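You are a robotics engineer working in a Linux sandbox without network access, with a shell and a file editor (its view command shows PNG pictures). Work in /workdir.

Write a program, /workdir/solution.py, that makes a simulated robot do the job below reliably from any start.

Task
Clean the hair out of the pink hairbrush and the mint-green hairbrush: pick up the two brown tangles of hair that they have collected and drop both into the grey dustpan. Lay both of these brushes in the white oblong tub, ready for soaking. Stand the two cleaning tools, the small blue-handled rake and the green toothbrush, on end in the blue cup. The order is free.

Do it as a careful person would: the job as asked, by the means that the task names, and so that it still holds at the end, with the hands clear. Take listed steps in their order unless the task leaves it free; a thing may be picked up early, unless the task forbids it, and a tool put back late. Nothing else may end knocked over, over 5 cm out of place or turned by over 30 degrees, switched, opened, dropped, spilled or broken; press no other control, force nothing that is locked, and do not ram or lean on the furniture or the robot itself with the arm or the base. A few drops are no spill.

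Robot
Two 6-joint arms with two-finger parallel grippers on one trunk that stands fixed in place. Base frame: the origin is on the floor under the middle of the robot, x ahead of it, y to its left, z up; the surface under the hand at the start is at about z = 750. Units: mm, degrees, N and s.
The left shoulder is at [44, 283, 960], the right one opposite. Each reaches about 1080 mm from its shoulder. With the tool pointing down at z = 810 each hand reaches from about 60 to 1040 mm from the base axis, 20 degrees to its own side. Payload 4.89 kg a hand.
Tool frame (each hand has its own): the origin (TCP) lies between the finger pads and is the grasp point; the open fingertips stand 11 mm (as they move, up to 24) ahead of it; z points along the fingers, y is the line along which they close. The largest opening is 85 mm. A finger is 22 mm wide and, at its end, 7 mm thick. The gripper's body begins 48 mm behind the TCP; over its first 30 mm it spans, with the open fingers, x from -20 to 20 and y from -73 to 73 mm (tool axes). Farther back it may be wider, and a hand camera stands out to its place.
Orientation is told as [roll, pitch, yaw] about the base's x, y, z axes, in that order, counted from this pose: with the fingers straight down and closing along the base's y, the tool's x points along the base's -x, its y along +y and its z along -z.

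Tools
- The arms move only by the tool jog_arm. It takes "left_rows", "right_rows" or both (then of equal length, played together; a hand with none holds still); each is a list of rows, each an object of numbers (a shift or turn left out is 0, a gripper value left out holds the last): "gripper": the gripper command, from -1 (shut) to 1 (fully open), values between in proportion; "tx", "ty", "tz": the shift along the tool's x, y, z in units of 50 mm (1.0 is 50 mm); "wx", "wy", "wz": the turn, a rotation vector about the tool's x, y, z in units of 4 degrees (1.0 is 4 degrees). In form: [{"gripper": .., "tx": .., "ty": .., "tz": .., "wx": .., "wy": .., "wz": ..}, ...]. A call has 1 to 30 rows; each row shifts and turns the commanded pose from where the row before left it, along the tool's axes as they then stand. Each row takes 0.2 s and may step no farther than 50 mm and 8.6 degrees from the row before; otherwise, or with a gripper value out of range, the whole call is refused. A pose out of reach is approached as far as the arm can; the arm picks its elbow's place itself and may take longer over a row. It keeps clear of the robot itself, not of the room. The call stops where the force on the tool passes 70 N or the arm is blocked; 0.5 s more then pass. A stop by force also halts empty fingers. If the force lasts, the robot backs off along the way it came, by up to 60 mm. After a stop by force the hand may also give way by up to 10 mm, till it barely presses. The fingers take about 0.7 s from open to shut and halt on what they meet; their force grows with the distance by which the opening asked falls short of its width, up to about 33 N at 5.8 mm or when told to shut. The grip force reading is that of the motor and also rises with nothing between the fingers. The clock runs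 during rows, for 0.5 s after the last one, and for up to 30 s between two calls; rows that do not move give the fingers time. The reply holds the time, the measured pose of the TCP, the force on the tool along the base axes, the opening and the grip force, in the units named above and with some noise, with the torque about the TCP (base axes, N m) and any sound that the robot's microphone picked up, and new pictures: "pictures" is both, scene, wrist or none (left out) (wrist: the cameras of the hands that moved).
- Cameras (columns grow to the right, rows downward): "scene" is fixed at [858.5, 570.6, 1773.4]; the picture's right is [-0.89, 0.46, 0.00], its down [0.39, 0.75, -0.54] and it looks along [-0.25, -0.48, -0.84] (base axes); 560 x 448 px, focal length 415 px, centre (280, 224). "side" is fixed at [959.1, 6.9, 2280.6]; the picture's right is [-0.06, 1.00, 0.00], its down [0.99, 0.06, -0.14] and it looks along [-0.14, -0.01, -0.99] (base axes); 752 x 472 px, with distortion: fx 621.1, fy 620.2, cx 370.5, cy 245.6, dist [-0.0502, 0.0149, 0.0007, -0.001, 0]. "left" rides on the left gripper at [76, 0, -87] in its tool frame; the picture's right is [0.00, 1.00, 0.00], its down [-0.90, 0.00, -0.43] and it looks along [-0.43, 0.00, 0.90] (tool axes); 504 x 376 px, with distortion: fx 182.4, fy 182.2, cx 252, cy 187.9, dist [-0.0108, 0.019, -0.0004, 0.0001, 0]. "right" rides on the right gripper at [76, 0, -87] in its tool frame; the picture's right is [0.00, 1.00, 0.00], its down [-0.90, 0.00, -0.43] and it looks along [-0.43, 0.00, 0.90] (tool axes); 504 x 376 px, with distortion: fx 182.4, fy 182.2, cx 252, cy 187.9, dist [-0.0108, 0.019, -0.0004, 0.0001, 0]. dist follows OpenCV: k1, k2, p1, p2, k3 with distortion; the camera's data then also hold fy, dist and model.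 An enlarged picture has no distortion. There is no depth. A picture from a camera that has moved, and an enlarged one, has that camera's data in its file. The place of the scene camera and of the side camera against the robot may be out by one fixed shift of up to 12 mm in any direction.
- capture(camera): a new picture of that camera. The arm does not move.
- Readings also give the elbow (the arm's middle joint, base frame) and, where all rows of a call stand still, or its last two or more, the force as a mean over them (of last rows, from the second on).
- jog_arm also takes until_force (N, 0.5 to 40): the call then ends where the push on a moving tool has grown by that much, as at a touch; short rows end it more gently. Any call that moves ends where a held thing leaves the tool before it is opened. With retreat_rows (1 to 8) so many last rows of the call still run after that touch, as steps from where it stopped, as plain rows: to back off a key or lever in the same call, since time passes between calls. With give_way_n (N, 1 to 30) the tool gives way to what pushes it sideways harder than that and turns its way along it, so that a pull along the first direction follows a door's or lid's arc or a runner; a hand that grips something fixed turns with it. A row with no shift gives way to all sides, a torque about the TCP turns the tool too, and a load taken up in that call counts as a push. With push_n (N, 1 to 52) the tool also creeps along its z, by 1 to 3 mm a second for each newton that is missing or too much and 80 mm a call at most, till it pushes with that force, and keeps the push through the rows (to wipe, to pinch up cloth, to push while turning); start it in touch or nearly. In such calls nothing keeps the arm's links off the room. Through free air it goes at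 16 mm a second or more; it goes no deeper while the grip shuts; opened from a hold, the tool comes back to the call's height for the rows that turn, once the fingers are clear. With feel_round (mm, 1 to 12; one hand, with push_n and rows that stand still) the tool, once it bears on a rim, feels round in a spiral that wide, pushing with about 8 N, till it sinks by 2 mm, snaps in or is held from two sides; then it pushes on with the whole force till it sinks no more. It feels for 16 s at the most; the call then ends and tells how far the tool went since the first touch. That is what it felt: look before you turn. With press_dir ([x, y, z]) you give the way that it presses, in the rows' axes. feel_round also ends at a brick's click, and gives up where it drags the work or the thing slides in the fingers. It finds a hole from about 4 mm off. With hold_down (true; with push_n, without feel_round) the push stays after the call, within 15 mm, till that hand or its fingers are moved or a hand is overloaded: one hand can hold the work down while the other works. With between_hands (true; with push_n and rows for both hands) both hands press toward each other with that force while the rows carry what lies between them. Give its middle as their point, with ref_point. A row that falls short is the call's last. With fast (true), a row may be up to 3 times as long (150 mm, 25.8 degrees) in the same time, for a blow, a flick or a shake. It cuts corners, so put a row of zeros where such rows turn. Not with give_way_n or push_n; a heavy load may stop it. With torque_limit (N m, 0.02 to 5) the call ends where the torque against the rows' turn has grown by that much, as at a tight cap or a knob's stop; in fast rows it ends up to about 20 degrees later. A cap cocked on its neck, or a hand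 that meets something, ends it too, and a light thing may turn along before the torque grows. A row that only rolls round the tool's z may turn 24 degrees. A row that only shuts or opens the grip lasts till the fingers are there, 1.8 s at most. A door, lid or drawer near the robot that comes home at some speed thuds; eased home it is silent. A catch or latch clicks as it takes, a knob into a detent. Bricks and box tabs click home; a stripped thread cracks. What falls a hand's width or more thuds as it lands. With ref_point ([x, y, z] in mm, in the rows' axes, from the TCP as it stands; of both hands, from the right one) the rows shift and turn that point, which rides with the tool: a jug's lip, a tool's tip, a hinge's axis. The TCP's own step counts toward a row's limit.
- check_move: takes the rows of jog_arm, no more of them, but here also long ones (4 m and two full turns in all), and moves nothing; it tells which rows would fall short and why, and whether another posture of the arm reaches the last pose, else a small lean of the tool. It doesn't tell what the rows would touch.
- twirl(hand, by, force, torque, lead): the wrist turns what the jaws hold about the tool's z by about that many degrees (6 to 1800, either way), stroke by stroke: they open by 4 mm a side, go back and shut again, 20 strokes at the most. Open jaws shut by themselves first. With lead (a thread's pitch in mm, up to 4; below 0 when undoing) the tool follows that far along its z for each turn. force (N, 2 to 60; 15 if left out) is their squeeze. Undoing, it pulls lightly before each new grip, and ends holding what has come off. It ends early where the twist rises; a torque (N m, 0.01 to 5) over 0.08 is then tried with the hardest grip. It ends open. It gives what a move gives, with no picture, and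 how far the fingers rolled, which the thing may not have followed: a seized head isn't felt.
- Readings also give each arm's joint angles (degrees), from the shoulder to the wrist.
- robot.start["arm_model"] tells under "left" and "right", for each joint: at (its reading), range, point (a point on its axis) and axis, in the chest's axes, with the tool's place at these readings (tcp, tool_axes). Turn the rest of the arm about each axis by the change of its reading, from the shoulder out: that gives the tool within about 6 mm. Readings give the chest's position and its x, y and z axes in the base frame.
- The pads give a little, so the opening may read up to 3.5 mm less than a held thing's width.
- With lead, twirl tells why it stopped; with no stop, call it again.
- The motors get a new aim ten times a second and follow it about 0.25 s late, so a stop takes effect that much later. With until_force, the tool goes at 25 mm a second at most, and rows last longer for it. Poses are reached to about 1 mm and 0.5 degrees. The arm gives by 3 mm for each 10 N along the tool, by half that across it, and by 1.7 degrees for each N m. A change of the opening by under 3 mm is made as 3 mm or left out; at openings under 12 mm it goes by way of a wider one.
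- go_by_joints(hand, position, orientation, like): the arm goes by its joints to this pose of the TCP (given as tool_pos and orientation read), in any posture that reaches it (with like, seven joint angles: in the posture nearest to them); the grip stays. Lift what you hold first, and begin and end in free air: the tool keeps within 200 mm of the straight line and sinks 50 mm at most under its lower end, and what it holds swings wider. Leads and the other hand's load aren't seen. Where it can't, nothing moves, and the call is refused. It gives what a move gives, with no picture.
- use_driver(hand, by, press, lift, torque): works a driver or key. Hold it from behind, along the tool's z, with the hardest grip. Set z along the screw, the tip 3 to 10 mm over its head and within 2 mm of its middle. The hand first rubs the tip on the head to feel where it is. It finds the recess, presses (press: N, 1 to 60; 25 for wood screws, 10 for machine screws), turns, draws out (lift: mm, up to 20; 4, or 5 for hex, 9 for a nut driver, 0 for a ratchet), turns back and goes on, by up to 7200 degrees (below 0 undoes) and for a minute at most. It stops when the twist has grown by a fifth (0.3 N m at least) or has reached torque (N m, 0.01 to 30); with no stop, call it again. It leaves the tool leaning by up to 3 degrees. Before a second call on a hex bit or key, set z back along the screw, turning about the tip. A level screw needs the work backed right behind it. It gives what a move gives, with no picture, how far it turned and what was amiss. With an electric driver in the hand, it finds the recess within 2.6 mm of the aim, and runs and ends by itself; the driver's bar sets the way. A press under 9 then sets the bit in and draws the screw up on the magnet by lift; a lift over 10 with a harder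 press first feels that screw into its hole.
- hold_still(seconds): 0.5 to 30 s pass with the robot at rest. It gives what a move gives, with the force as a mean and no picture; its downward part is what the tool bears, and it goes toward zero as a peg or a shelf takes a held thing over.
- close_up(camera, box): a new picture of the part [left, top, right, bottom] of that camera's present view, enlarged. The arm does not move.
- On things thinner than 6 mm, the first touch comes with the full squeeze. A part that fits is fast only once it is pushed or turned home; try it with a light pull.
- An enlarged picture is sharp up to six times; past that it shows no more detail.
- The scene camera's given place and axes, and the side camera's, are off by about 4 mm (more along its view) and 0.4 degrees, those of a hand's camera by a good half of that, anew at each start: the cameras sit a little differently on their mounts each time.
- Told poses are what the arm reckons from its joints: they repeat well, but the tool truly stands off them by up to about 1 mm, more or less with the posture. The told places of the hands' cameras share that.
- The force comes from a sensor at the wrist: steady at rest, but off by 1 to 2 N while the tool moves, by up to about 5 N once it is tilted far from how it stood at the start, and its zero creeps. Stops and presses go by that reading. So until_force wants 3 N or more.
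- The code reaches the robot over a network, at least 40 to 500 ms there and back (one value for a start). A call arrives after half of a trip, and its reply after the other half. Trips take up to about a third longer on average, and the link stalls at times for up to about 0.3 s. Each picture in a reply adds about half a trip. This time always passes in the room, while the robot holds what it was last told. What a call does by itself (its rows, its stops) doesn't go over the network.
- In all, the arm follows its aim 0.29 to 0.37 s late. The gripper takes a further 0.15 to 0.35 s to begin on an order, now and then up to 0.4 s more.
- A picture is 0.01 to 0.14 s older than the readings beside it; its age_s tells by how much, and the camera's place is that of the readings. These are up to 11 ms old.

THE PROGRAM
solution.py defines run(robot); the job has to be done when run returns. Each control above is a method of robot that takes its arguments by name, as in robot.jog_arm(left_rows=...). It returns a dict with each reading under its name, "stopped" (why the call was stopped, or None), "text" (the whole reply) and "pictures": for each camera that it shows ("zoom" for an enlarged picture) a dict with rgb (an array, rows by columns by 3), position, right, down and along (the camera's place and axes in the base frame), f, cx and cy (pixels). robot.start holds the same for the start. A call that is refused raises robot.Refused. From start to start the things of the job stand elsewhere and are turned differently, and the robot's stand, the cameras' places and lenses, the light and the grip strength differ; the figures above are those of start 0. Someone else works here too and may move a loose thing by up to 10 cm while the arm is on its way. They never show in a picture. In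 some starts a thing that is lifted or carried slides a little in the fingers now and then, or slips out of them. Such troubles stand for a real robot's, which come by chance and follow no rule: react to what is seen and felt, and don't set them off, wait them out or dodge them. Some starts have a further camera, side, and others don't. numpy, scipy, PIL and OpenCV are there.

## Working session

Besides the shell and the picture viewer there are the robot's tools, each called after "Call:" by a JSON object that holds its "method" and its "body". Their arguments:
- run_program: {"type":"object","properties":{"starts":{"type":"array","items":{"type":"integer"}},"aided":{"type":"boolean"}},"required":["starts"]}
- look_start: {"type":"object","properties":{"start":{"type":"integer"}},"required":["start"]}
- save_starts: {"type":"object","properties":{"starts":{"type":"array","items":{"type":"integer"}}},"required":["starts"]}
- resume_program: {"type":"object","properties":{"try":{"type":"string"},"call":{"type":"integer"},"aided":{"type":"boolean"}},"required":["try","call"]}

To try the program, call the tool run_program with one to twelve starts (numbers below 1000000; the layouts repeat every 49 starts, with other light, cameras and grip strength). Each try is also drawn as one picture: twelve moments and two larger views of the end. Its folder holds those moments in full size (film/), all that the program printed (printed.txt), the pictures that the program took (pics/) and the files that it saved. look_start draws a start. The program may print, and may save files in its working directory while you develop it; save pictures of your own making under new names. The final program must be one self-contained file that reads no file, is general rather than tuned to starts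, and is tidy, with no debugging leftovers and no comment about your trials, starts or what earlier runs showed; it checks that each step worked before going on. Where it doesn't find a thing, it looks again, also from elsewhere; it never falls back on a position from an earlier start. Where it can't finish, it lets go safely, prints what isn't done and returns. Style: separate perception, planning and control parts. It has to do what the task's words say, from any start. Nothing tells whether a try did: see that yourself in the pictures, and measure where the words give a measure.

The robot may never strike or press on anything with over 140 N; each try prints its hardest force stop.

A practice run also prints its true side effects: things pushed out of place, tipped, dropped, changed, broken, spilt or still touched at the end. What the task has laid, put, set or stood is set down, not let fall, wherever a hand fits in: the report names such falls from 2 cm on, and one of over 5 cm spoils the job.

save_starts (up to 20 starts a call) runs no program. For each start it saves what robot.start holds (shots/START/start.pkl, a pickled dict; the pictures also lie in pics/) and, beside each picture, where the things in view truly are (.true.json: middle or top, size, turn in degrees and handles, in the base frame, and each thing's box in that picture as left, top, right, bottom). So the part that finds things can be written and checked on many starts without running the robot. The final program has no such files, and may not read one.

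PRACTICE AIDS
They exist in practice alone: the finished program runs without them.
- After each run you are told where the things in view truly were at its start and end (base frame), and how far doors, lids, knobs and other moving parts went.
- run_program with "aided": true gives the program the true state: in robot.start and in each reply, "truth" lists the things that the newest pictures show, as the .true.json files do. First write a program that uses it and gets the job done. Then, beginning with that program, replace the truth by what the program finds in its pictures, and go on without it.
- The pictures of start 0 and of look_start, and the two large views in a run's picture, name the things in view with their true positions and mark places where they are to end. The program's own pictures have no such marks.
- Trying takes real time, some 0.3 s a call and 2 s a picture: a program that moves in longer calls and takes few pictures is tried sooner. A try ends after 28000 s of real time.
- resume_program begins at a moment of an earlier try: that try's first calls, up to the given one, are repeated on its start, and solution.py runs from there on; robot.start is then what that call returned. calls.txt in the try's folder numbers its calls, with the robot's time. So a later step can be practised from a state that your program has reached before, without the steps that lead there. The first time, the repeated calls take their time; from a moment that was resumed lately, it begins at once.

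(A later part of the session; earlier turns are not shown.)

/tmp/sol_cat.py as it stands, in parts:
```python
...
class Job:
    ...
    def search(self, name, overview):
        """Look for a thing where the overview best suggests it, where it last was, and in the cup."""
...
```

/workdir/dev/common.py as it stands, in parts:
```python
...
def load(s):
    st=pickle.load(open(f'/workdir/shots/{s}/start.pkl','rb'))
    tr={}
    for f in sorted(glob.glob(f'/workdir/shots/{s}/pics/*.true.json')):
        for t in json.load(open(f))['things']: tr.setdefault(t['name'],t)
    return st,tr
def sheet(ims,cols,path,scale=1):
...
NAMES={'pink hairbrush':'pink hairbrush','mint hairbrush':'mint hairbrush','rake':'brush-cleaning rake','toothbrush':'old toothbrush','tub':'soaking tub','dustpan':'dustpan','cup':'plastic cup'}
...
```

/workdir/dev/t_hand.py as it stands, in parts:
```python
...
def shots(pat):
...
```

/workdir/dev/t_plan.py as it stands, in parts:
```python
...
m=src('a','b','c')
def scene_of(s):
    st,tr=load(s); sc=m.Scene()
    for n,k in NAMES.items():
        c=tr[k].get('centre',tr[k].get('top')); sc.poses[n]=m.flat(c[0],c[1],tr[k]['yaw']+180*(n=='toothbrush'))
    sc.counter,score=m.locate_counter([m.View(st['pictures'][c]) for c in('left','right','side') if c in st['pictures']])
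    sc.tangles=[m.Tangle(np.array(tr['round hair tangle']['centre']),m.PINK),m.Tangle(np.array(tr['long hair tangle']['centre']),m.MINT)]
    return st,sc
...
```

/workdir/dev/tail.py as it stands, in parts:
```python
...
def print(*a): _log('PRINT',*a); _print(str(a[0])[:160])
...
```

```bash
cd /workdir/runs; cat > ../dev/t_slips.py <<'EOF'
import glob,re,sys,collections
rows=[]
for f in sorted(sum((glob.glob('/workdir/runs/%s*/log.txt'%p) for p in sys.argv[2:]),[])):
    L=[re.sub(r'\s+',' ',l).strip() for l in open(f)]
    name=None
    for i,l in enumerate(L):
        if 'capture' in l and 'pick_up/home_in' in l:
            for x in L[i+1:i+6]:
                if ' locate ' in x: name=x.split('locate ')[1].split(' [')[0]; break
        if re.search(r'jog . 1 pick_up \[',l):
            g=re.search(r'\[(.*?)\] \[(.*?)\] w (\S+) F \[(.*?)\]',l); t0=float(l.split()[0])
            ws=[];lost=None;slid=0
            for x in L[i+1:]:
                if 'SABOT' in x: break
                if 'SLID' in x: slid+=1
                if 'PRINT' in x:
                    if 'not in the f' in x: lost=prev
                    break
                if ' jog ' in x and x.split(' jog ')[1][0]==l.split(' jog ')[1][0]:
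                    w=float(re.search(r' w (\S+)',x).group(1))
                    if w>float(g.group(3))+5: break
                    ws.append(w); prev=x.split(' jog ')[1].split(' [')[0]+' '+''.join(re.findall(r'row \d+',x))
            rows.append((name,f.split('/')[3],g.group(1).split(', ')[2],g.group(2),float(g.group(3)),g.group(4).split(', ')[2],ws,slid,lost))
import numpy as np
from scipy.spatial.transform import Rotation
cnt=collections.defaultdict(lambda:[0,0,0])
for r in rows:
    R=Rotation.from_euler('xyz',eval(r[3]),degrees=True).as_matrix()
    roll=abs(np.degrees(np.arcsin(R[2,1]))); pitch=abs(np.degrees(np.arcsin(R[2,0])))
    k=(r[0],int(5*round(roll/5)),'p>20' if pitch>20 else 'p<=20'); cnt[k][0]+=1; cnt[k][1]+=r[8] is not None; cnt[k][2]+=r[7]>0
    if sys.argv[1] in r[0] or sys.argv[1]=='lost' and (r[8] or r[7]): print(r[0][:5],r[1],'z',r[2],'roll %d pitch %d'%(roll,pitch),'w',r[4],'F',r[5],r[6],'slid',r[7],r[8] or '')
for k in sorted(cnt): print(k,cnt[k])
EOF
python3 ../dev/t_slips.py lost 019 02
```

```text
pink  019_start1 z 775.1 roll 0 pitch 0 w 21.6 F 0.2 [21.6, 21.2, 21.2, 21.2] slid 1 
pink  019_start14 z 777.2 roll 0 pitch 19 w 20.9 F 0.6 [20.9, 18.0] slid 1 
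rake 019_start14 z 774.2 roll 0 pitch 0 w 18.0 F 1.9 [18.0, 18.0, 18.0, 18.0, 18.0] slid 1 
rake 019_start15 z 776.2 roll 0 pitch 27 w 18.1 F 2.1 [18.1, 18.1, 18.1, 18.1, 18.1, 18.1, 18.1] slid 1 
mint  019_start19 z 775.8 roll 0 pitch 10 w 21.1 F 1.6 [21.1, 21.1, 21.1, 21.1, 21.1, 21.1, 21.1] slid 2 
mint  019_start23 z 777.4 roll 5 pitch 0 w 22.0 F 0.3 [22.0, 21.6, 21.6, 21.1, 21.1, 21.1, 21.1] slid 1 
tooth 019_start23 z 776.7 roll 0 pitch 27 w 10.8 F 2.3 [10.8, 10.3, 0.0] slid 0 l 4 put_down/home_in/hover row 4
tooth 019_start23 z 776.5 roll 0 pitch 29 w 13.6 F 1.5 [13.6, 13.6, 13.6, 13.6] slid 1 
rake 019_start29 z 776.7 roll 0 pitch 27 w 17.9 F 0.0 [17.9, 17.9, 17.9, 17.9] slid 1 
pink  020_start49 z 774.8 roll 0 pitch 0 w 22.0 F 0.2 [22.0, 21.6, 21.6, 21.6] slid 1 
rake 020_start49 z 774.4 roll 0 pitch 0 w 18.0 F 2.1 [18.0, 18.0, 18.0, 18.0] slid 1 
tooth 020_start49 z 776.6 roll 0 pitch 27 w 10.8 F 2.7 [0.0] slid 0 r 7 pick_up/withdraw row 5
mint  020_start52 z 777.1 roll 0 pitch 9 w 22.3 F 0.0 [22.3, 22.3] slid 1 
mint  020_start56 z 776.7 roll 0 pitch 10 w 22.3 F 0.6 [22.3, 22.3, 22.3, 22.3, 22.3] slid 1 
mint  020_start56 z 776.4 roll 0 pitch 10 w 22.3 F 0.7 [22.3, 22.1, 22.1, 22.1, 22.1] slid 1 
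mint  020_start56 z 776.0 roll 0 pitch 10 w 22.3 F 0.5 [22.1, 22.1, 22.1, 21.6, 21.6] slid 1 
tooth 020_start56 z 776.2 roll 0 pitch 28 w 11.3 F 1.8 [11.3, 0.0] slid 0 r 20 put_down/home_in row 11
pink  020_start58 z 787.7 roll 10 pitch 10 w 10.6 F 10.0 [0.0] slid 0 l 7 pick_up/withdraw row 3
rake 020_start61 z 777.0 roll 0 pitch 28 w 18.0 F 3.5 [18.0, 18.0, 18.0, 18.0, 18.0] slid 2 
mint  020_start66 z 774.8 roll 0 pitch 0 w 22.0 F 1.8 [22.0, 21.2, 21.2, 21.2] slid 1 
tooth 020_start66 z 776.1 roll 0 pitch 27 w 10.8 F 3.2 [10.8, 10.4, 10.4, 10.0] slid 1 
pink  020_start67 z 774.5 roll 0 pitch 0 w 21.6 F 0.2 [21.6, 21.6, 21.6, 21.6, 21.6, 21.6, 21.6] slid 1 
rake 021_start56 z 776.6 roll 0 pitch 28 w 17.9 F 1.5 [17.9, 17.9, 17.9, 17.9] slid 1 
mint  021_start69 z 785.6 roll 10 pitch 0 w 0.0 F 1.3 [0.0] slid 0 l 7 pick_up/withdraw 
rake 021_start70 z 774.2 roll 0 pitch 0 w 18.0 F 2.6 [18.0, 18.0, 18.0, 18.0, 18.0, 18.0, 18.0] slid 1 
rake 021_start70 z 776.4 roll 0 pitch 28 w 18.0 F 1.4 [18.0, 18.0, 18.0, 18.0, 18.0, 18.0, 18.0] slid 1 
rake 021_start77 z 777.1 roll 0 pitch 20 w 18.0 F 2.7 [18.0, 18.0, 18.0, 18.0] slid 1 
mint  022_start103 z 775.2 roll 0 pitch 0 w 21.8 F 0.5 [21.1, 20.7, 20.7, 20.7] slid 1 
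pink  022_start103 z 775.2 roll 0 pitch 0 w 21.8 F 0.0 [21.8, 21.1, 21.1, 21.1] slid 1 
rake 022_start103 z 774.3 roll 0 pitch 0 w 18.1 F 2.4 [18.1, 18.1, 18.1, 18.1] slid 1 
mint  022_start108 z 784.9 roll 10 pitch 48 w 2.4 F 7.4 [0.0] slid 0 l 7 pick_up/withdraw row 4
mint  022_start108 z 774.7 roll 0 pitch 0 w 22.1 F 1.1 [22.1, 21.1, 21.1, 21.1] slid 1 
rake 022_start108 z 776.5 roll 0 pitch 28 w 18.0 F 1.1 [18.0, 18.0] slid 1 
rake 022_start108 z 776.5 roll 0 pitch 28 w 18.0 F 3.1 [18.0, 18.0, 18.0, 18.0] slid 1 
tooth 022_start111 z 777.2 roll 0 pitch 28 w 10.9 F 2.4 [0.0] slid 0 l 7 pick_up/withdraw row 5
mint  022_start113 z 782.0 roll 10 pitch 20 w 24.3 F 1.1 [24.3, 23.9, 23.9, 23.9] slid 1 
pink  022_start113 z 777.2 roll 0 pitch 10 w 22.0 F 2.2 [22.0, 21.3, 21.3, 21.3, 21.3] slid 1 
rake 022_start113 z 776.8 roll 0 pitch 28 w 18.2 F 1.8 [17.9, 17.9, 17.9, 17.9, 17.9, 17.9, 17.9] slid 2 
pink  022_start76 z 775.8 roll 0 pitch 10 w 22.4 F 0.7 [22.4, 22.4, 22.4, 22.4] slid 1 
rake 022_start77 z 777.2 roll 0 pitch 20 w 18.0 F 2.7 [18.0, 18.0, 18.0, 18.0] slid 1 
rake 022_start99 z 776.1 roll 0 pitch 27 w 17.9 F 1.0 [17.9, 17.9, 17.9, 17.9] slid 1 
mint  023_start151 z 774.4 roll 0 pitch 0 w 22.4 F 0.6 [22.4, 22.4, 22.4, 22.4] slid 1 
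rake 023_start152 z 774.5 roll 0 pitch 0 w 17.8 F -1.5 [17.8, 17.8, 17.8, 17.8, 17.8, 17.8, 17.8] slid 1 
mint  023_start154 z 776.0 roll 0 pitch 10 w 22.4 F 0.3 [22.4, 21.6, 21.6, 21.6] slid 1 
pink  023_start154 z 774.9 roll 0 pitch 0 w 22.9 F 0.6 [22.9, 22.9, 22.9, 22.9] slid 1 
tooth 023_start154 z 776.7 roll 0 pitch 28 w 10.8 F 1.8 [10.8, 0.0] slid 0 r 21 row 15
rake 023_start156 z 774.0 roll 0 pitch 0 w 18.0 F 1.7 [18.0, 18.0, 18.0, 18.0] slid 1 
rake 023_start156 z 776.3 roll 0 pitch 28 w 18.0 F 3.2 [18.0, 18.0, 18.0, 18.0] slid 1 
tooth 023_start157 z 774.7 roll 0 pitch 0 w 14.3 F 3.1 [14.3, 14.3, 14.3, 14.3] slid 1 
tooth 023_start157 z 776.9 roll 0 pitch 28 w 10.8 F 3.2 [0.0] slid 0 r 7 pick_up/withdraw row 7
mint  023_start167 z 780.9 roll 9 pitch 9 w 0.0 F 0.0 [0.0] slid 0 l 8 pick_up/withdraw 
mint  023_start167 z 779.0 roll 5 pitch 0 w 36.7 F 3.0 [36.7, 36.7, 36.7, 0.0] slid 1 l 3 put_down/home_in 
rake 023_start167 z 776.6 roll 0 pitch 28 w 18.0 F 0.8 [18.0, 18.0, 18.0, 18.0] slid 1 
rake 023_start175 z 776.7 roll 0 pitch 20 w 17.8 F 3.2 [17.8, 17.8, 17.8, 17.8] slid 1 
mint  024_start160 z 776.7 roll 0 pitch 10 w 21.9 F 0.5 [21.9, 20.8, 20.8, 20.8] slid 1 
rake 024_start160 z 776.9 roll 0 pitch 28 w 18.1 F 2.4 [18.1, 18.1, 18.1, 18.1] slid 1 
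tooth 024_start160 z 774.2 roll 0 pitch 0 w 14.3 F 2.4 [14.3, 0.0] slid 0 l 7 put_down/home_in row 7
rake 024_start161 z 776.8 roll 0 pitch 28 w 18.1 F 2.4 [18.1, 18.1, 18.1, 18.1, 18.1, 18.1, 18.1] slid 2 
tooth 024_start161 z 774.5 roll 0 pitch 0 w 14.4 F 2.0 [14.4, 0.0] slid 0 r 28 put_down/home_in row 6
rake 024_start163 z 775.7 roll 0 pitch 10 w 18.1 F 1.0 [18.1, 18.1, 18.1, 18.1] slid 1 
tooth 024_start163 z 776.5 roll 0 pitch 28 w 10.8 F 1.3 [0.0] slid 0 r 7 pick_up/withdraw row 5
rake 024_start164 z 774.3 roll 0 pitch 0 w 17.9 F 0.2 [17.9, 17.9, 17.9, 17.9] slid 1 
tooth 024_start164 z 776.6 roll 0 pitch 27 w 10.6 F 3.6 [10.6, 0.0] slid 0 l 10 row 4
pink  024_start165 z 774.2 roll 0 pitch 0 w 22.4 F -0.4 [22.4, 22.4, 22.4, 22.4] slid 1 
pink  024_start166 z 775.4 roll 0 pitch 0 w 22.0 F 0.0 [22.0, 21.2, 21.2, 21.2] slid 1 
pink  024_start166 z 776.3 roll 0 pitch 10 w 22.4 F 0.2 [22.4, 21.6, 21.6, 21.6] slid 1 
rake 024_start166 z 777.2 roll 0 pitch 27 w 18.0 F 1.4 [18.0, 18.0, 18.0, 18.0, 18.0, 18.0, 18.0] slid 1 
pink  024_start167 z 774.3 roll 0 pitch 0 w 21.9 F 0.5 [21.9, 21.9, 21.2, 21.2, 21.2, 21.2, 21.2] slid 1 
mint  024_start168 z 785.6 roll 10 pitch 0 w 14.0 F 11.6 [0.0] slid 0 l 7 pick_up/withdraw row 3
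tooth 024_start168 z 774.4 roll 0 pitch 0 w 14.0 F 1.8 [14.0, 14.0, 14.0, 14.0] slid 1 
rake 024_start173 z 774.4 roll 0 pitch 0 w 18.0 F 0.6 [18.0, 18.0, 18.0, 18.0] slid 1 
rake 024_start174 z 774.2 roll 0 pitch 0 w 18.0 F 0.6 [18.0, 18.0, 18.0, 18.0] slid 1 
tooth 024_start174 z 776.1 roll 0 pitch 28 w 10.5 F 2.5 [10.5, 10.5, 10.5, 10.5] slid 1 
pink  024_start177 z 774.8 roll 0 pitch 0 w 21.6 F -0.5 [21.6, 20.8, 20.8, 20.8] slid 1 
rake 024_start177 z 776.6 roll 0 pitch 28 w 18.0 F 1.8 [18.0, 18.0, 18.0, 18.0] slid 1 
tooth 024_start177 z 776.6 roll 0 pitch 28 w 11.2 F 2.3 [10.8, 0.0] slid 0 l 9 put_down/home_in row 1
pink  025_start165 z 775.0 roll 0 pitch 0 w 22.4 F 0.3 [22.4, 22.4, 22.4, 22.4] slid 1 
pink  025_start166 z 774.8 roll 0 pitch 0 w 22.0 F 0.1 [22.0, 21.2, 21.2, 21.2] slid 1 
rake 025_start166 z 776.9 roll 0 pitch 20 w 18.0 F 3.3 [18.0, 18.0, 18.0, 18.0] slid 1 
pink  025_start196 z 776.6 roll 0 pitch 10 w 22.4 F -0.6 [22.4, 22.1, 0.0] slid 0 l 6 put_down/home_in/hover row 6
rake 025_start196 z 776.5 roll 0 pitch 19 w 18.2 F 1.9 [18.2, 18.2, 18.2, 18.2] slid 1 
rake 025_start196 z 776.6 roll 0 pitch 28 w 18.2 F 1.3 [18.2, 18.2, 18.2, 18.2] slid 1 
tooth 025_start196 z 776.6 roll 0 pitch 28 w 10.9 F 2.8 [0.0] slid 0 r 7 pick_up/withdraw row 7
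rake 025_start219 z 774.6 roll 0 pitch 0 w 18.0 F 2.7 [18.0, 18.0, 18.0, 18.0, 18.0, 18.0, 18.0] slid 1 
mint  025_start230 z 774.0 roll 0 pitch 0 w 22.1 F 0.1 [22.1, 21.1, 21.1, 21.1] slid 1 
pink  025_start230 z 776.0 roll 0 pitch 10 w 26.9 F -0.2 [26.9, 25.9, 25.9, 25.9] slid 1 
rake 025_start230 z 777.0 roll 0 pitch 19 w 17.9 F 1.9 [17.9, 17.9, 17.9, 17.9] slid 1 
rake 025_start230 z 776.8 roll 0 pitch 28 w 17.9 F 2.9 [17.9, 17.9, 17.9, 17.9] slid 1 
tooth 025_start230 z 774.1 roll 0 pitch 0 w 14.4 F 1.5 [0.0] slid 0 l 7 pick_up/withdraw row 5
tooth 025_start230 z 776.8 roll 0 pitch 28 w 10.9 F 5.4 [0.0] slid 0 r 7 pick_up/withdraw row 6
pink  026_start247 z 775.5 roll 0 pitch 0 w 21.9 F 0.2 [21.2, 21.2, 21.2, 21.2] slid 1 
rake 026_start247 z 776.7 roll 0 pitch 28 w 18.0 F 3.3 [18.0, 18.0, 18.0, 18.0] slid 1 
rake 026_start251 z 776.5 roll 0 pitch 28 w 17.9 F 2.7 [17.9, 17.9, 17.9, 17.9] slid 1 
pink  026_start254 z 787.2 roll 9 pitch 9 w 0.0 F 8.2 [0.0] slid 0 l 7 pick_up/withdraw row 4
pink  026_start254 z 787.5 roll 10 pitch 10 w 0.0 F 9.3 [0.0] slid 0 l 7 pick_up/withdraw row 4
tooth 026_start257 z 774.2 roll 0 pitch 0 w 14.3 F 1.3 [0.0] slid 0 l 7 pick_up/withdraw row 6
tooth 026_start257 z 774.3 roll 0 pitch 0 w 14.3 F 2.9 [0.0] slid 0 l 7 pick_up/withdraw row 7
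pink  026_start259 z 778.6 roll 4 pitch 39 w 20.5 F 0.1 [20.2, 19.1, 19.1, 18.7, 18.0, 18.0, 18.0, 0.0] slid 2 l 20 put_down/feel row 11
rake 026_start259 z 774.3 roll 0 pitch 0 w 18.0 F 0.6 [18.0, 18.0, 18.0, 18.0, 18.0, 18.0, 18.0, 18.0] slid 1 
rake 026_start259 z 776.1 roll 0 pitch 28 w 18.0 F 0.9 [18.0, 18.0, 18.0, 18.0] slid 1 
tooth 026_start262 z 776.7 roll 0 pitch 27 w 10.8 F 3.1 [10.8, 10.8, 10.8, 10.8, 10.8, 10.8, 10.8] slid 1 
pink  026_start263 z 775.2 roll 0 pitch 0 w 22.3 F 0.5 [22.3, 22.3, 22.3, 22.3] slid 1 
pink  026_start266 z 775.0 roll 0 pitch 0 w 22.0 F 0.3 [22.0, 21.2, 21.2, 21.2] slid 1 
tooth 026_start266 z 776.6 roll 0 pitch 28 w 10.7 F 3.1 [0.0] slid 0 r 7 pick_up/withdraw row 7
mint  026_start271 z 777.5 roll 0 pitch 30 w 20.7 F -0.9 [20.7, 19.7, 19.7, 19.7, 19.7, 19.7, 19.7, 19.7] slid 1 
rake 026_start276 z 774.2 roll 0 pitch 0 w 17.9 F 2.5 [17.9, 17.9, 17.9, 17.9, 17.9, 17.9, 17.9] slid 2 
rake 026_start276 z 777.1 roll 0 pitch 28 w 17.9 F 2.7 [17.9, 17.9, 17.9, 17.9] slid 1 
('mint hairbrush', 0, 'p<=20') [83, 0, 12]
('mint hairbrush', 0, 'p>20') [7, 0, 1]
('mint hairbrush', 5, 'p<=20') [6, 1, 2]
('mint hairbrush', 10, 'p<=20') [12, 3, 1]
('mint hairbrush', 10, 'p>20') [1, 1, 0]
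('pink hairbrush', 0, 'p<=20') [102, 1, 19]
('pink hairbrush', 0, 'p>20') [16, 0, 0]
('pink hairbrush', 5, 'p<=20') [6, 0, 0]
('pink hairbrush', 5, 'p>20') [5, 1, 1]
('pink hairbrush', 10, 'p<=20') [6, 3, 0]
('pink hairbrush', 10, 'p>20') [1, 0, 0]
('rake', 0, 'p<=20') [49, 0, 19]
('rake', 0, 'p>20') [102, 0, 21]
('toothbrush', 0, 'p<=20') [38, 5, 2]
('toothbrush', 0, 'p>20') [124, 12, 4]
```

```bash
cd /workdir/dev; python3 - <<'EOF'
from common import *
ims=[]
S=pickle.load(open('../runs/026_start259/shots.pkl','rb'))
for i in(43,45,47): ims.append(S[i]['rgb'])
for run in('026_start247','026_start251','026_start269'):
    S=pickle.load(open(f'../runs/{run}/shots.pkl','rb'))
    i=[i for i,p in enumerate(S) if 'look_into_cup' in p['tag']][-3]
    ims.append(S[i]['rgb'])
    print([t for t in S[0]['truth']+S[1]['truth']+S[2]['truth']+S[3]['truth'] if 'tooth' in t['name']][:1])
sheet(ims,3,'../viz/s.png')
EOF
```

```text
[{'name': 'old toothbrush', 'centre': [348.0, 204.0, 758.0], 'size': [190.0, 15.0, 17.0], 'yaw': 34.0, 'tilt': 0, 'foot_top_z': [750.0, 767.0], 'handles': [[317.0, 183.0, 754.0]]}]
[{'name': 'old toothbrush', 'centre': [472.0, 358.0, 758.0], 'size': [190.0, 15.0, 17.0], 'yaw': -161.0, 'tilt': 0, 'foot_top_z': [750.0, 767.0], 'handles': [[508.0, 370.0, 754.0]]}]
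[{'name': 'old toothbrush', 'centre': [419.0, 104.0, 758.0], 'size': [190.0, 15.0, 17.0], 'yaw': -37.0, 'tilt': 0, 'foot_top_z': [750.0, 767.0], 'handles': [[389.0, 127.0, 754.0]]}]
```

View /workdir/viz/s.png

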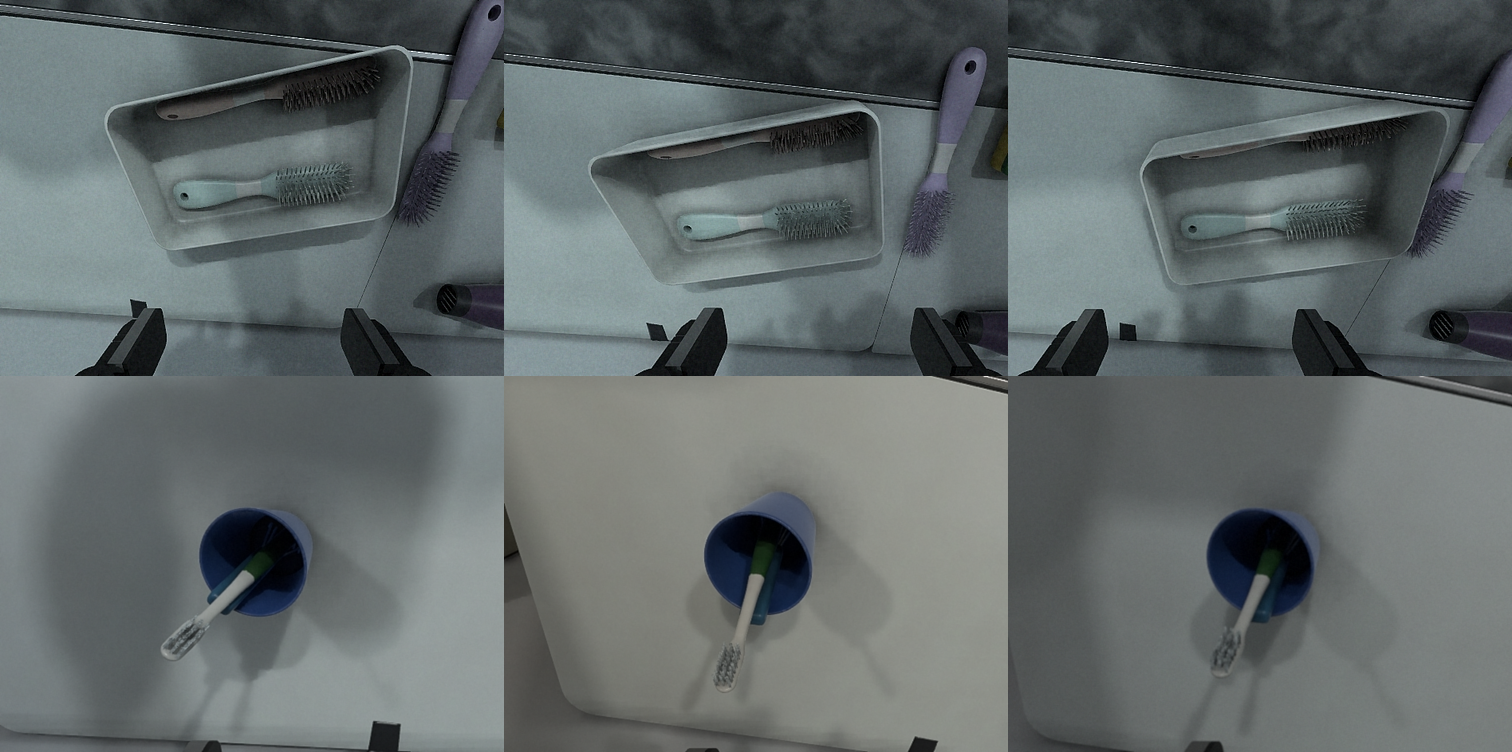

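```bash
cd /workdir/dev; cat > t_inhand.py <<'EOF'
from common import *
import sys
for f in sorted(sum((glob.glob('/workdir/runs/%s*/shots.pkl'%p) for p in sys.argv[2:]),[])):
    S=pickle.load(open(f,'rb')); prev=None
    for i,p in enumerate(S):
        if not p['load'] or p['load'][2] is None: prev=None; continue
        h,n,pose=p['load']; t=[t for t in p['truth'] or [] if t['name']==NAMES[n]]
        if not t or p['cam']!=h: continue
        t=t[0]; c=(np.linalg.inv(p['tool'])@np.r_[t['centre'],1])[:3]
        zc={'rake':7,'toothbrush':8}.get(n,14)
        if prev is None: first=pose; prev=(pose@[0,0,zc,1])[:3]; tag='first'
        else: tag='later'
        d=c-prev; prev=c
        if sys.argv[1] in n or sys.argv[1]=='big' and (np.linalg.norm(d)>(4.5 if tag=='first' else 2.5)):
            print(f.split('/')[3],n[:5],tag,'rod frame',(first[:3,:3].T@d).round(),'g',(p['tool']@first)[2,:3].round(1)*-1,'tilt',t['tilt'],round(np.degrees(np.arccos((p['tool']@first)[2,2]))),'belief err',(first[:3,:3].T@(c-(pose@[0,0,zc,1])[:3])).round())
EOF
python3 t_inhand.py big 019 020 021 022 026 025_start196 025_start230 | cut -c1-140
```

```text
019_start14 pink  first rod frame [ 2. -1. -5.] g [-0.   0.3 -1. ] tilt 11 15 belief err [ 2. -1. -5.]
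019_start23 tooth first rod frame [ 4.  0. -3.] g [ 0.  0. -1.] tilt 174 0 belief err [ 4.  0. -3.]
019_start29 rake first rod frame [ 3. -0. -6.] g [ 0.9 -0.  -0.4] tilt 70 64 belief err [ 3. -0. -6.]
020_start49 rake first rod frame [ 2.  0. -7.] g [-0. -0. -1.] tilt 4 0 belief err [ 2.  0. -7.]
020_start52 mint  later rod frame [3. 1. 3.] g [ 0.   0.3 -0.9] tilt 31 20 belief err [2. 2. 3.]
020_start56 tooth first rod frame [ 4.  4. -1.] g [ 0. -0. -1.] tilt 95 0 belief err [ 4.  4. -1.]
020_start61 rake first rod frame [  1.  -0. -10.] g [ 0.9  0.  -0.4] tilt 75 64 belief err [  1.  -0. -10.]
021_start56 rake first rod frame [-2.  1. -5.] g [ 0.9 -0.  -0.4] tilt 68 64 belief err [-2.  1. -5.]
021_start56 rake later rod frame [ 4.  0. -3.] g [ 1.   0.  -0.3] tilt 80 75 belief err [ 2.  0. -2.]
022_start108 mint  first rod frame [4. 1. 1.] g [ 0.   0.3 -0.9] tilt 23 20 belief err [4. 1. 1.]
022_start108 rake first rod frame [-0.  1. -8.] g [ 0.9  0.  -0.4] tilt 77 69 belief err [-0.  1. -8.]
022_start108 rake later rod frame [ 3. -0. -1.] g [ 1.   0.  -0.1] tilt 86 82 belief err [ 4.  0. -1.]
022_start113 pink  first rod frame [4. 2. 2.] g [ 0.   0.4 -0.9] tilt 29 26 belief err [4. 2. 2.]
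025_start230 rake later rod frame [ 0.  0. -3.] g [ 0.  0. -1.] tilt 3 0 belief err [ 0.  0. -4.]
026_start251 rake first rod frame [ 3. -0. -9.] g [ 0.9  0.  -0.4] tilt 73 64 belief err [ 3. -0. -9.]
026_start259 pink  first rod frame [ 5.  0. -1.] g [ 0.  -0.2 -1. ] tilt 4 10 belief err [ 5.  0. -1.]
026_start259 pink  later rod frame [ 3. -0. -3.] g [-0.  -0.1 -1. ] tilt 8 4 belief err [ 7. -2. -3.]
026_start259 rake first rod frame [ 3.  0. -7.] g [ 0.9 -0.  -0.4] tilt 71 64 belief err [ 3.  0. -7.]
026_start271 mint  first rod frame [ 5.  2. -1.] g [ 0.   0.3 -0.9] tilt 29 20 belief err [ 5.  2. -1.]
026_start271 tooth later rod frame [3. 1. 0.] g [ 1.  -0.  -0.2] tilt 77 76 belief err [3. 1. 0.]
026_start276 rake first rod frame [ 1.  0. -7.] g [ 0. -0. -1.] tilt 5 0 belief err [ 1.  0. -7.]
```

```bash
cd /workdir/dev; cat t_plan.py; python3 - <<'EOF'
from t_plan import *
for s in range(35):
    st,sc=scene_of(s); o=[]
    for n in m.RODS:
        p=sc.poses[n][:3,3]; x=((p-sc.counter[:3,3])@sc.counter[:3,:3])
        fr=max(x[1],min(x[0],x[1]-m.COUNTER_RIGHT))
        o.append('%s %d'%(n[:4],min(x[0]-m.COUNTER_FRONT,fr)))
    print(s,*o,end=' | ')
EOF
cat /tmp/hr_after.txt | head -12 | cut -c1-220
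```

```text
from common import *
import time,sys
m=src('a','b','c')
def scene_of(s):
    st,tr=load(s); sc=m.Scene()
    for n,k in NAMES.items():
        c=tr[k].get('centre',tr[k].get('top')); sc.poses[n]=m.flat(c[0],c[1],tr[k]['yaw']+180*(n=='toothbrush'))
    sc.counter,score=m.locate_counter([m.View(st['pictures'][c]) for c in('left','right','side') if c in st['pictures']])
    sc.tangles=[m.Tangle(np.array(tr['round hair tangle']['centre']),m.PINK),m.Tangle(np.array(tr['long hair tangle']['centre']),m.MINT)]
    return st,sc
def d(w): return 'None' if w is None else '%s t%d c%d'%(w.hand[0],np.degrees(np.arccos(-w.touch[2,2].clip(-1,1))).round(),w.cost)
def hair(P,sc,o):
    for t in sc.tangles:
        h=P.hold(t.support); w=P.pinch(t,0,*([[m.other_hand(h.hand)],None,[h.touch]] if h else []))
        x=t.support[:4]+' %4d %4d '%tuple(t.point[:2])+d(w)+(' hold '+d(h) if w else ' DRAG '+d(P.drag(t.support)))
        if h:
            if P.path(w.hand,m.PARKED[w.hand],w.look,85,None,h.touch) is None: x+=' NOPATH1'
            if P.path(h.hand,h.look,m.PARKED[h.hand],85,None,w.look) is None: x+=' NOPATH2'
        o.append(x)
def rods(P,sc,o):
    sc.tangles=[]
    for n in m.RODS:
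        g=P.goal(n); w=P.grasp(n,g); x=n[:4]+' '
        if not w:
            r=P.relay(n,g)
            if r:
                w=P.grasp(n,r); x+='relay '+d(w)+' '; held=m.inverse(w.touch)@sc.poses.pop(n); rel=P.release(m.Load(n,held,w),r)
                if P.path(w.hand,w.look,rel.look,20,m.carry(held,m.skin(n)),m.PARKED[m.other_hand(w.hand)]) is None: x+=' NOPATH'
                sc.poses[n]=m.moved(r.poses[0],-2*m.UP); w=P.grasp(n,g)
            else: x+='DRAG '+d(P.drag(n))+' '
        if w:
            held=m.inverse(w.touch)@sc.poses[n]; rel=P.release(m.Load(n,held,w),g); x+=d(w)+'>'+d(rel)[2:]
            del sc.poses[n]
            if P.path(w.hand,w.look,rel.look,20,m.carry(held,m.skin(n)),m.PARKED[m.other_hand(w.hand)]) is None: x+=' NOPATH'
            if n in m.BRUSHES: q=rel.touch@held; sc.poses[n]=m.flat(*q[:2,3],m.yaw_of(q))
            else: q=rel.touch@held; sc.standing[n]=sc.poses["cup"]@m.turn("z",m.yaw_of(q)-m.yaw_of(sc.poses["cup"]))@m.turn("z",180)@m.shift(-17,0,7)@m.turn("y",116)@m.shift(-61,0,-6); x+=" y%d z%d"%(m.yaw_of(q),q[2,3])
        else: del sc.poses[n]
        o.append(x)
if __name__=='__main__':
  for s in map(int,sys.argv[2:]) if sys.argv[2:] else range(35):
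    st,sc=scene_of(s); P=m.Planner(st,sc); o=[]; t0=time.time()
    if 'h' in sys.argv[1]: hair(P,sc,o)
    if 'r' in sys.argv[1]: rods(P,sc,o)
    print(s,' | '.join(o),'%.0fs'%(time.time()-t0),flush=True)
0 mint 364 pink 75 rake 81 toot 111 | 1 mint 383 pink 291 rake 115 toot 58 | 2 mint 411 pink 228 rake 237 toot 80 | 3 mint 527 pink 333 rake 73 toot 59 | 4 mint 373 pink 156 rake 81 toot 90 | 5 mint 466 pink 298 rake 102 toot 63 | 6 mint 521 pink 170 rake 196 toot 58 | 7 mint 372 pink 121 rake 220 toot 287 | 8 mint 471 pink 264 rake 104 toot 75 | 9 mint 452 pink 177 rake 105 toot 28 | 10 mint 339 pink 128 rake 92 toot 94 | 11 mint 349 pink 278 rake 191 toot 68 | 12 mint 358 pink 169 rake 83 toot 9 | 13 mint 408 pink 246 rake 93 toot 251 | 14 mint 421 pink 286 rake 83 toot 219 | 15 mint 436 pink 226 rake 41 toot 221 | 16 mint 364 pink 165 rake 57 toot 29 | 17 mint 314 pink 357 rake 82 toot 231 | 18 mint 402 pink 65 rake 130 toot 34 | 19 mint 410 pink 157 rake 144 toot 66 | 20 mint 288 pink 299 rake 218 toot 96 | 21 mint 430 pink 83 rake 260 toot 69 | 22 mint 363 pink 158 rake 159 toot 84 | 23 mint 424 pink 189 rake 23 toot 97 | 24 mint 364 pink 250 rake 154 toot 53 | 25 mint 429 pink 228 rake 140 toot 16 | 26 mint 358 pink 265 rake 214 toot 49 | 27 mint 455 pink 232 rake 139 toot 225 | 28 mint 384 pink 292 rake 65 toot 62 | 29 mint 382 pink 249 rake 56 toot 245 | 30 mint 372 pink 245 rake 250 toot 169 | 31 mint 392 pink 250 rake 191 toot 6 | 32 mint 317 pink 220 rake 253 toot 62 | 33 mint 347 pink 334 rake 188 toot 49 | 34 mint 380 pink 188 rake 66 toot 246 | 0 pink  908 -377 r t0 c0 hold l t30 c17 | mint  874  -37 r t10 c14 hold l t45 c50 | mint l t10 c22>t22 c16 | pink relay r t0 c0 l t0 c18>t20 c16 | rake relay l t0 c7 r t28 c26>t48 c10 y180 z823 | toot r t28 c33>t48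 c5 y1
1 pink 1080 -340 None DRAG r t20 c87 | mint  894    8 l t15 c19 hold r t50 c65 | mint l t10 c26>t22 c16 | pink relay r t22 c71 l t0 c17>t20 c16 | rake l t28 c50>t53 c31 y140 z820 | toot r t28 c29>t48 c12 y140 z860 7s
2 pink  860 -234 r t0 c0 hold l t25 c12 | mint  808  -55 l t5 c14 hold r t40 c58 | mint r t0 c22>t20 c17 | pink r t0 c17>t20 c17 | rake l t28 c52>t53 c29 y140 z820 | toot r t28 c25>t48 c10 y150 z860 4s
3 pink 1070 -189 None DRAG r t35 c119 | mint 1054  152 None DRAG l t25 c64 | mint l t20 c74>t28 c22 | pink DRAG r t35 c99  | rake relay l t0 c3 l t28 c29>t48 c10 y140 z823 | toot l t28 c20>t48 c5 y140 z860 3s
4 pink  663 -370 r t0 c4 hold l t20 c14 | mint  774   67 l t5 c8 hold r t40 c31 | mint l t0 c20>t20 c15 | pink l t11 c43>t23 c12 | rake relay l t20 c19 l t28 c32>t48 c11 y130 z823 | toot relay r t10 c11 l t28 c21>t48 c4 
5 pink  851 -209 l t23 c48 hold r t20 c58 | mint  788    3 r t5 c7 hold l t40 c31 | mint l t0 c19>t20 c17 | pink r t0 c28>t15 c24 | rake l t28 c41>t48 c11 y140 z823 | toot l t28 c21>t48 c5 y140 z860 1s
6 pink  777 -176 r t0 c5 hold l t35 c26 | mint  976  204 l t12 c24 hold None | mint l t11 c44>t22 c13 | pink l t21 c53>t29 c14 | rake r t28 c31>t48 c10 y180 z823 | toot relay l t0 c11 r t28 c26>t48 c5 y180 z860 4s
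7 pink  850 -355 r t0 c3 hold l t30 c22 | mint  929   15 r t20 c29 hold l t40 c56 | mint l t10 c23>t22 c16 | pink relay r t0 c4 l t0 c19>t20 c17 | rake r t28 c32>t48 c10 y180 z823 | toot r t28 c26>t48 c5 y180 z860 4s
8 pink 1106  -97 None DRAG r t20 c62 | mint 1062  121 None DRAG l t30 c100 | mint DRAG l t30 c100  | pink relay r t30 c17 l t10 c24>t22 c18 | rake relay l t0 c3 r t28 c31>t48 c10 y180 z823 | toot r t28 c25>t48 c4 y180 z8
9 pink  919 -112 r t15 c19 hold l t35 c31 | mint 1044  138 None DRAG l t30 c68 | mint relay r t40 c83 l t0 c16>t20 c15 | pink l t14 c56>t22 c10 | rake l t28 c42>t53 c24 y140 z820 | toot r t28 c33>t48 c12 y150 z860 4s
10 pink  694 -296 r t0 c0 hold l t20 c11 | mint  984 -161 r t20 c32 hold l t40 c69 | mint r t14 c79>t22 c17 | pink l t10 c27>t22 c18 | rake l t28 c49>t53 c30 y140 z820 | toot relay r t0 c4 r t28 c27>t48 c11 y150 z860 2s
11 pink  959 -140 r t23 c44 hold None | mint  823  -42 r t0 c7 hold l t40 c28 | mint l t0 c18>t20 c17 | pink l t30 c57>t36 c20 | rake l t28 c36>t48 c19 y140 z823 | toot l t28 c26>t48 c11 y140 z860 4s
```

```bash
cd /workdir; wc -l src/*.py; cat src/a_head.py
```

```text
  162 src/a_head.py
  564 src/b_perception.py
  607 src/c_planning.py
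  544 src/d_control.py
 1877 total
"""Clean two hairbrushes, lay them in the tub and stand the cleaning tools in the cup.

Perception fits shape-and-colour models to the pictures of the hand cameras.
Planning chooses grasps, releases and paths with a kinematic and collision model.
Control carries the plans out, looks again before every touch and checks every step.
Lengths are in mm and angles in degrees; poses are 4 x 4 matrices in the base frame.
"""

import copy
import functools
import itertools
from collections import Counter, namedtuple

import cv2
import numpy as np
from scipy.spatial.transform import Rotation, Slerp

# =============================================================================
# The things of the job, and geometry
# =============================================================================

TABLE = 750.0
HANDS = ("left", "right")
PINK, MINT = "pink hairbrush", "mint hairbrush"
RAKE, TOOTHBRUSH = "rake", "toothbrush"
TUB, DUSTPAN, CUP = "tub", "dustpan", "cup"
TANGLE, TANGLES = "hair tangle", 2
BRUSHES = (MINT, PINK)
TOOLS = (RAKE, TOOTHBRUSH)
RODS = BRUSHES + TOOLS
VESSELS = (TUB, DUSTPAN, CUP)

# The counter is a dark top before a longer white one; its frame is where the dark one's right end meets the seam.
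COUNTER_FRONT, COUNTER_BACK, COUNTER_RIGHT, COUNTER_LEFT = -328.0, 395.0, -215.0, 940.0
TUB_FLOOR, TUB_HEIGHT = 3.0, 74.0
PAN_FLOOR = 3.0
CUP_FLOOR, CUP_HEIGHT = 7.0, 100.0
BRISTLE_HEIGHT = 29.0
OPEN = 85.0
UP = np.array([0.0, 0.0, 1.0])

# A thing's own frame has its origin on the table under its middle, and x along it:
# toward a brush's head, the dustpan's lip, and the end that a tool is to stand on.
# A rod's axis is `height` up; its grips are (x, width) pairs, best first, and one serves to stand it up.
# Its tops are (x, height) pairs: places where a fingertip can press on it.
Rod = namedtuple("Rod", "half_length height grips standing_grip tops")
BRUSH = Rod(112, 6, ((-10, 22), (-35, 25), (-75, 34)), None, ((-50, 13), (-80, 13), (-20, 13), (60, 27), (85, 27)))
ROD = {PINK: BRUSH, MINT: BRUSH,
       RAKE: Rod(61, 6, ((-15, 18), (-47, 18), (6, 18)), (-47, 18), ((-15, 12), (-45, 12), (10, 12), (38, 9))),
       TOOTHBRUSH: Rod(95, 4, ((18, 13), (-9, 10), (55, 14)), (-9, 10), ((15, 9), (45, 9), (75, 9), (-45, 6)))}

# Each thing as boxes in its own frame: (x from, x to, y from, y to, top). The cup's is an eighth of its wall.
BRUSH_BOXES = [(-112, -40, -17, 17, 14), (-40, 10, -12, 12, 14), (10, 112, -24, 24, BRISTLE_HEIGHT)]
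BOXES = {
    PINK: BRUSH_BOXES, MINT: BRUSH_BOXES,
    RAKE: [(-61, 19, -9, 9, 12), (19, 61, -19, 19, 14)],
    TOOTHBRUSH: [(-95, -60, -7, 7, 17), (-60, 95, -7, 7, 11)],
    CUP: [(31, 37, -15, 15, CUP_HEIGHT)],
    TUB: [(-135, 135, 70, 76, TUB_HEIGHT), (-135, 135, -76, -70, TUB_HEIGHT),
          (129, 135, -76, 76, TUB_HEIGHT), (-135, -129, -76, 76, TUB_HEIGHT),
          (-130, 130, 65, 72, 35), (-130, 130, -72, -65, 35), (124, 130, -72, 72, 35), (-130, -124, -72, 72, 35)],
    DUSTPAN: [(-171, -40, -13, 13, 64), (-43, -26, -123, 123, 55), (-43, 60, 117, 123, 55),
              (-43, 60, -123, -117, 55), (60, 150, 117, 123, 36), (60, 150, -123, -117, 36)],
}


def shift(*offset):
    """The translation by a vector, or by three numbers."""
    pose = np.eye(4)
    pose[:3, 3] = np.ravel(offset)
    return pose


def turn(axis, degrees):
    """Rotations about x, y or z; `degrees` may be an array."""
    angle = np.radians(degrees)
    i, j = {"x": (1, 2), "y": (2, 0), "z": (0, 1)}[axis]
    pose = np.zeros(np.shape(angle) + (4, 4)) + np.eye(4)
    pose[..., i, i] = pose[..., j, j] = np.cos(angle)
    pose[..., j, i] = np.sin(angle)
    pose[..., i, j] = -np.sin(angle)
    return pose


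DOWN = turn("y", 180)


def flat(x, y, yaw=0.0, z=TABLE):
    """The pose of a thing that rests level at this place."""
    pose = turn("z", np.broadcast_arrays(yaw, x, y, z)[0])
    pose[..., 0, 3], pose[..., 1, 3], pose[..., 2, 3] = x, y, z
    return pose


def moved(pose, offset):
    result = np.array(pose)
    result[..., :3, 3] += offset
    return result


def carry(pose, points):
    """Points (n x 3) of a pose's own frame, in the outer frame."""
    return np.asarray(points, float) @ np.swapaxes(pose[..., :3, :3], -1, -2) + pose[..., None, :3, 3]


def spot(pose, *point):
    return carry(pose, np.reshape(point, (1, 3)))[..., 0, :]


def inverse(pose):
    return np.linalg.inv(pose)


def yaw_of(pose):
    return np.degrees(np.arctan2(pose[..., 1, 0], pose[..., 0, 0]))


def gap(a, b):
    return np.linalg.norm(a[..., :3, 3] - b[..., :3, 3], axis=-1)


def twist(a, b):
    """The angle between the orientations of two poses."""
    trace = np.sum(a[..., :3, :3] * b[..., :3, :3], axis=(-1, -2))
    return np.degrees(np.arccos(np.clip((trace - 1) / 2, -1, 1)))


def unit(vector):
    return vector / (np.linalg.norm(vector, axis=-1, keepdims=True) + 1e-9)


def ramp(value, zero, one):
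    return np.clip((value - zero) / (one - zero), 0, 1)


def lattice(*axes):
    return np.array(list(itertools.product(*axes)), float)


def rod_ends(name):
    return lattice((-ROD[name].half_length, ROD[name].half_length), [0], [0])


def fingertip(opening):
    """How far the fingertips stand ahead of the TCP at this opening."""
    return np.sqrt(57.5 ** 2 - (opening / 2 - 5.7) ** 2) - 33.0


def gripper_spheres(opening):
    """Spheres (x, y, z, radius), in the tool frame, that fill the fingers and the palm."""
    inner, tip = opening / 2, fingertip(opening)
    finger = [(x, inner + 4, tip - back, 4) for x in (-7, 0, 7) for back in (4, 12, 20)]
    finger += [(x, inner + 7, tip - 28, 7) for x in (-5, 5)]
    finger += [(x, inner + out, tip - back, 8) for x in (-10, 10) for out, back in ((9, 43), (17, 45))]
    knuckle = np.array([inner + 25, tip - 52])
    crank = np.array([56 + 0.09 * opening, -64 - 0.27 * opening])
    finger += [(x, *at, 9) for x in (-8, 8) for at in np.linspace(knuckle, crank, 5)]
    finger += [(x, *at, 9) for x in (-11, 11) for at in np.linspace([inner + 8, tip - 45], [13, -77], 5)[1:]]
    finger += [(0, 42, -78, 16)]
    finger = np.array(finger)
    return np.vstack([finger, finger * [1, -1, 1, 1], [(0, -18, -88, 28), (0, 18, -88, 28)]])
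```

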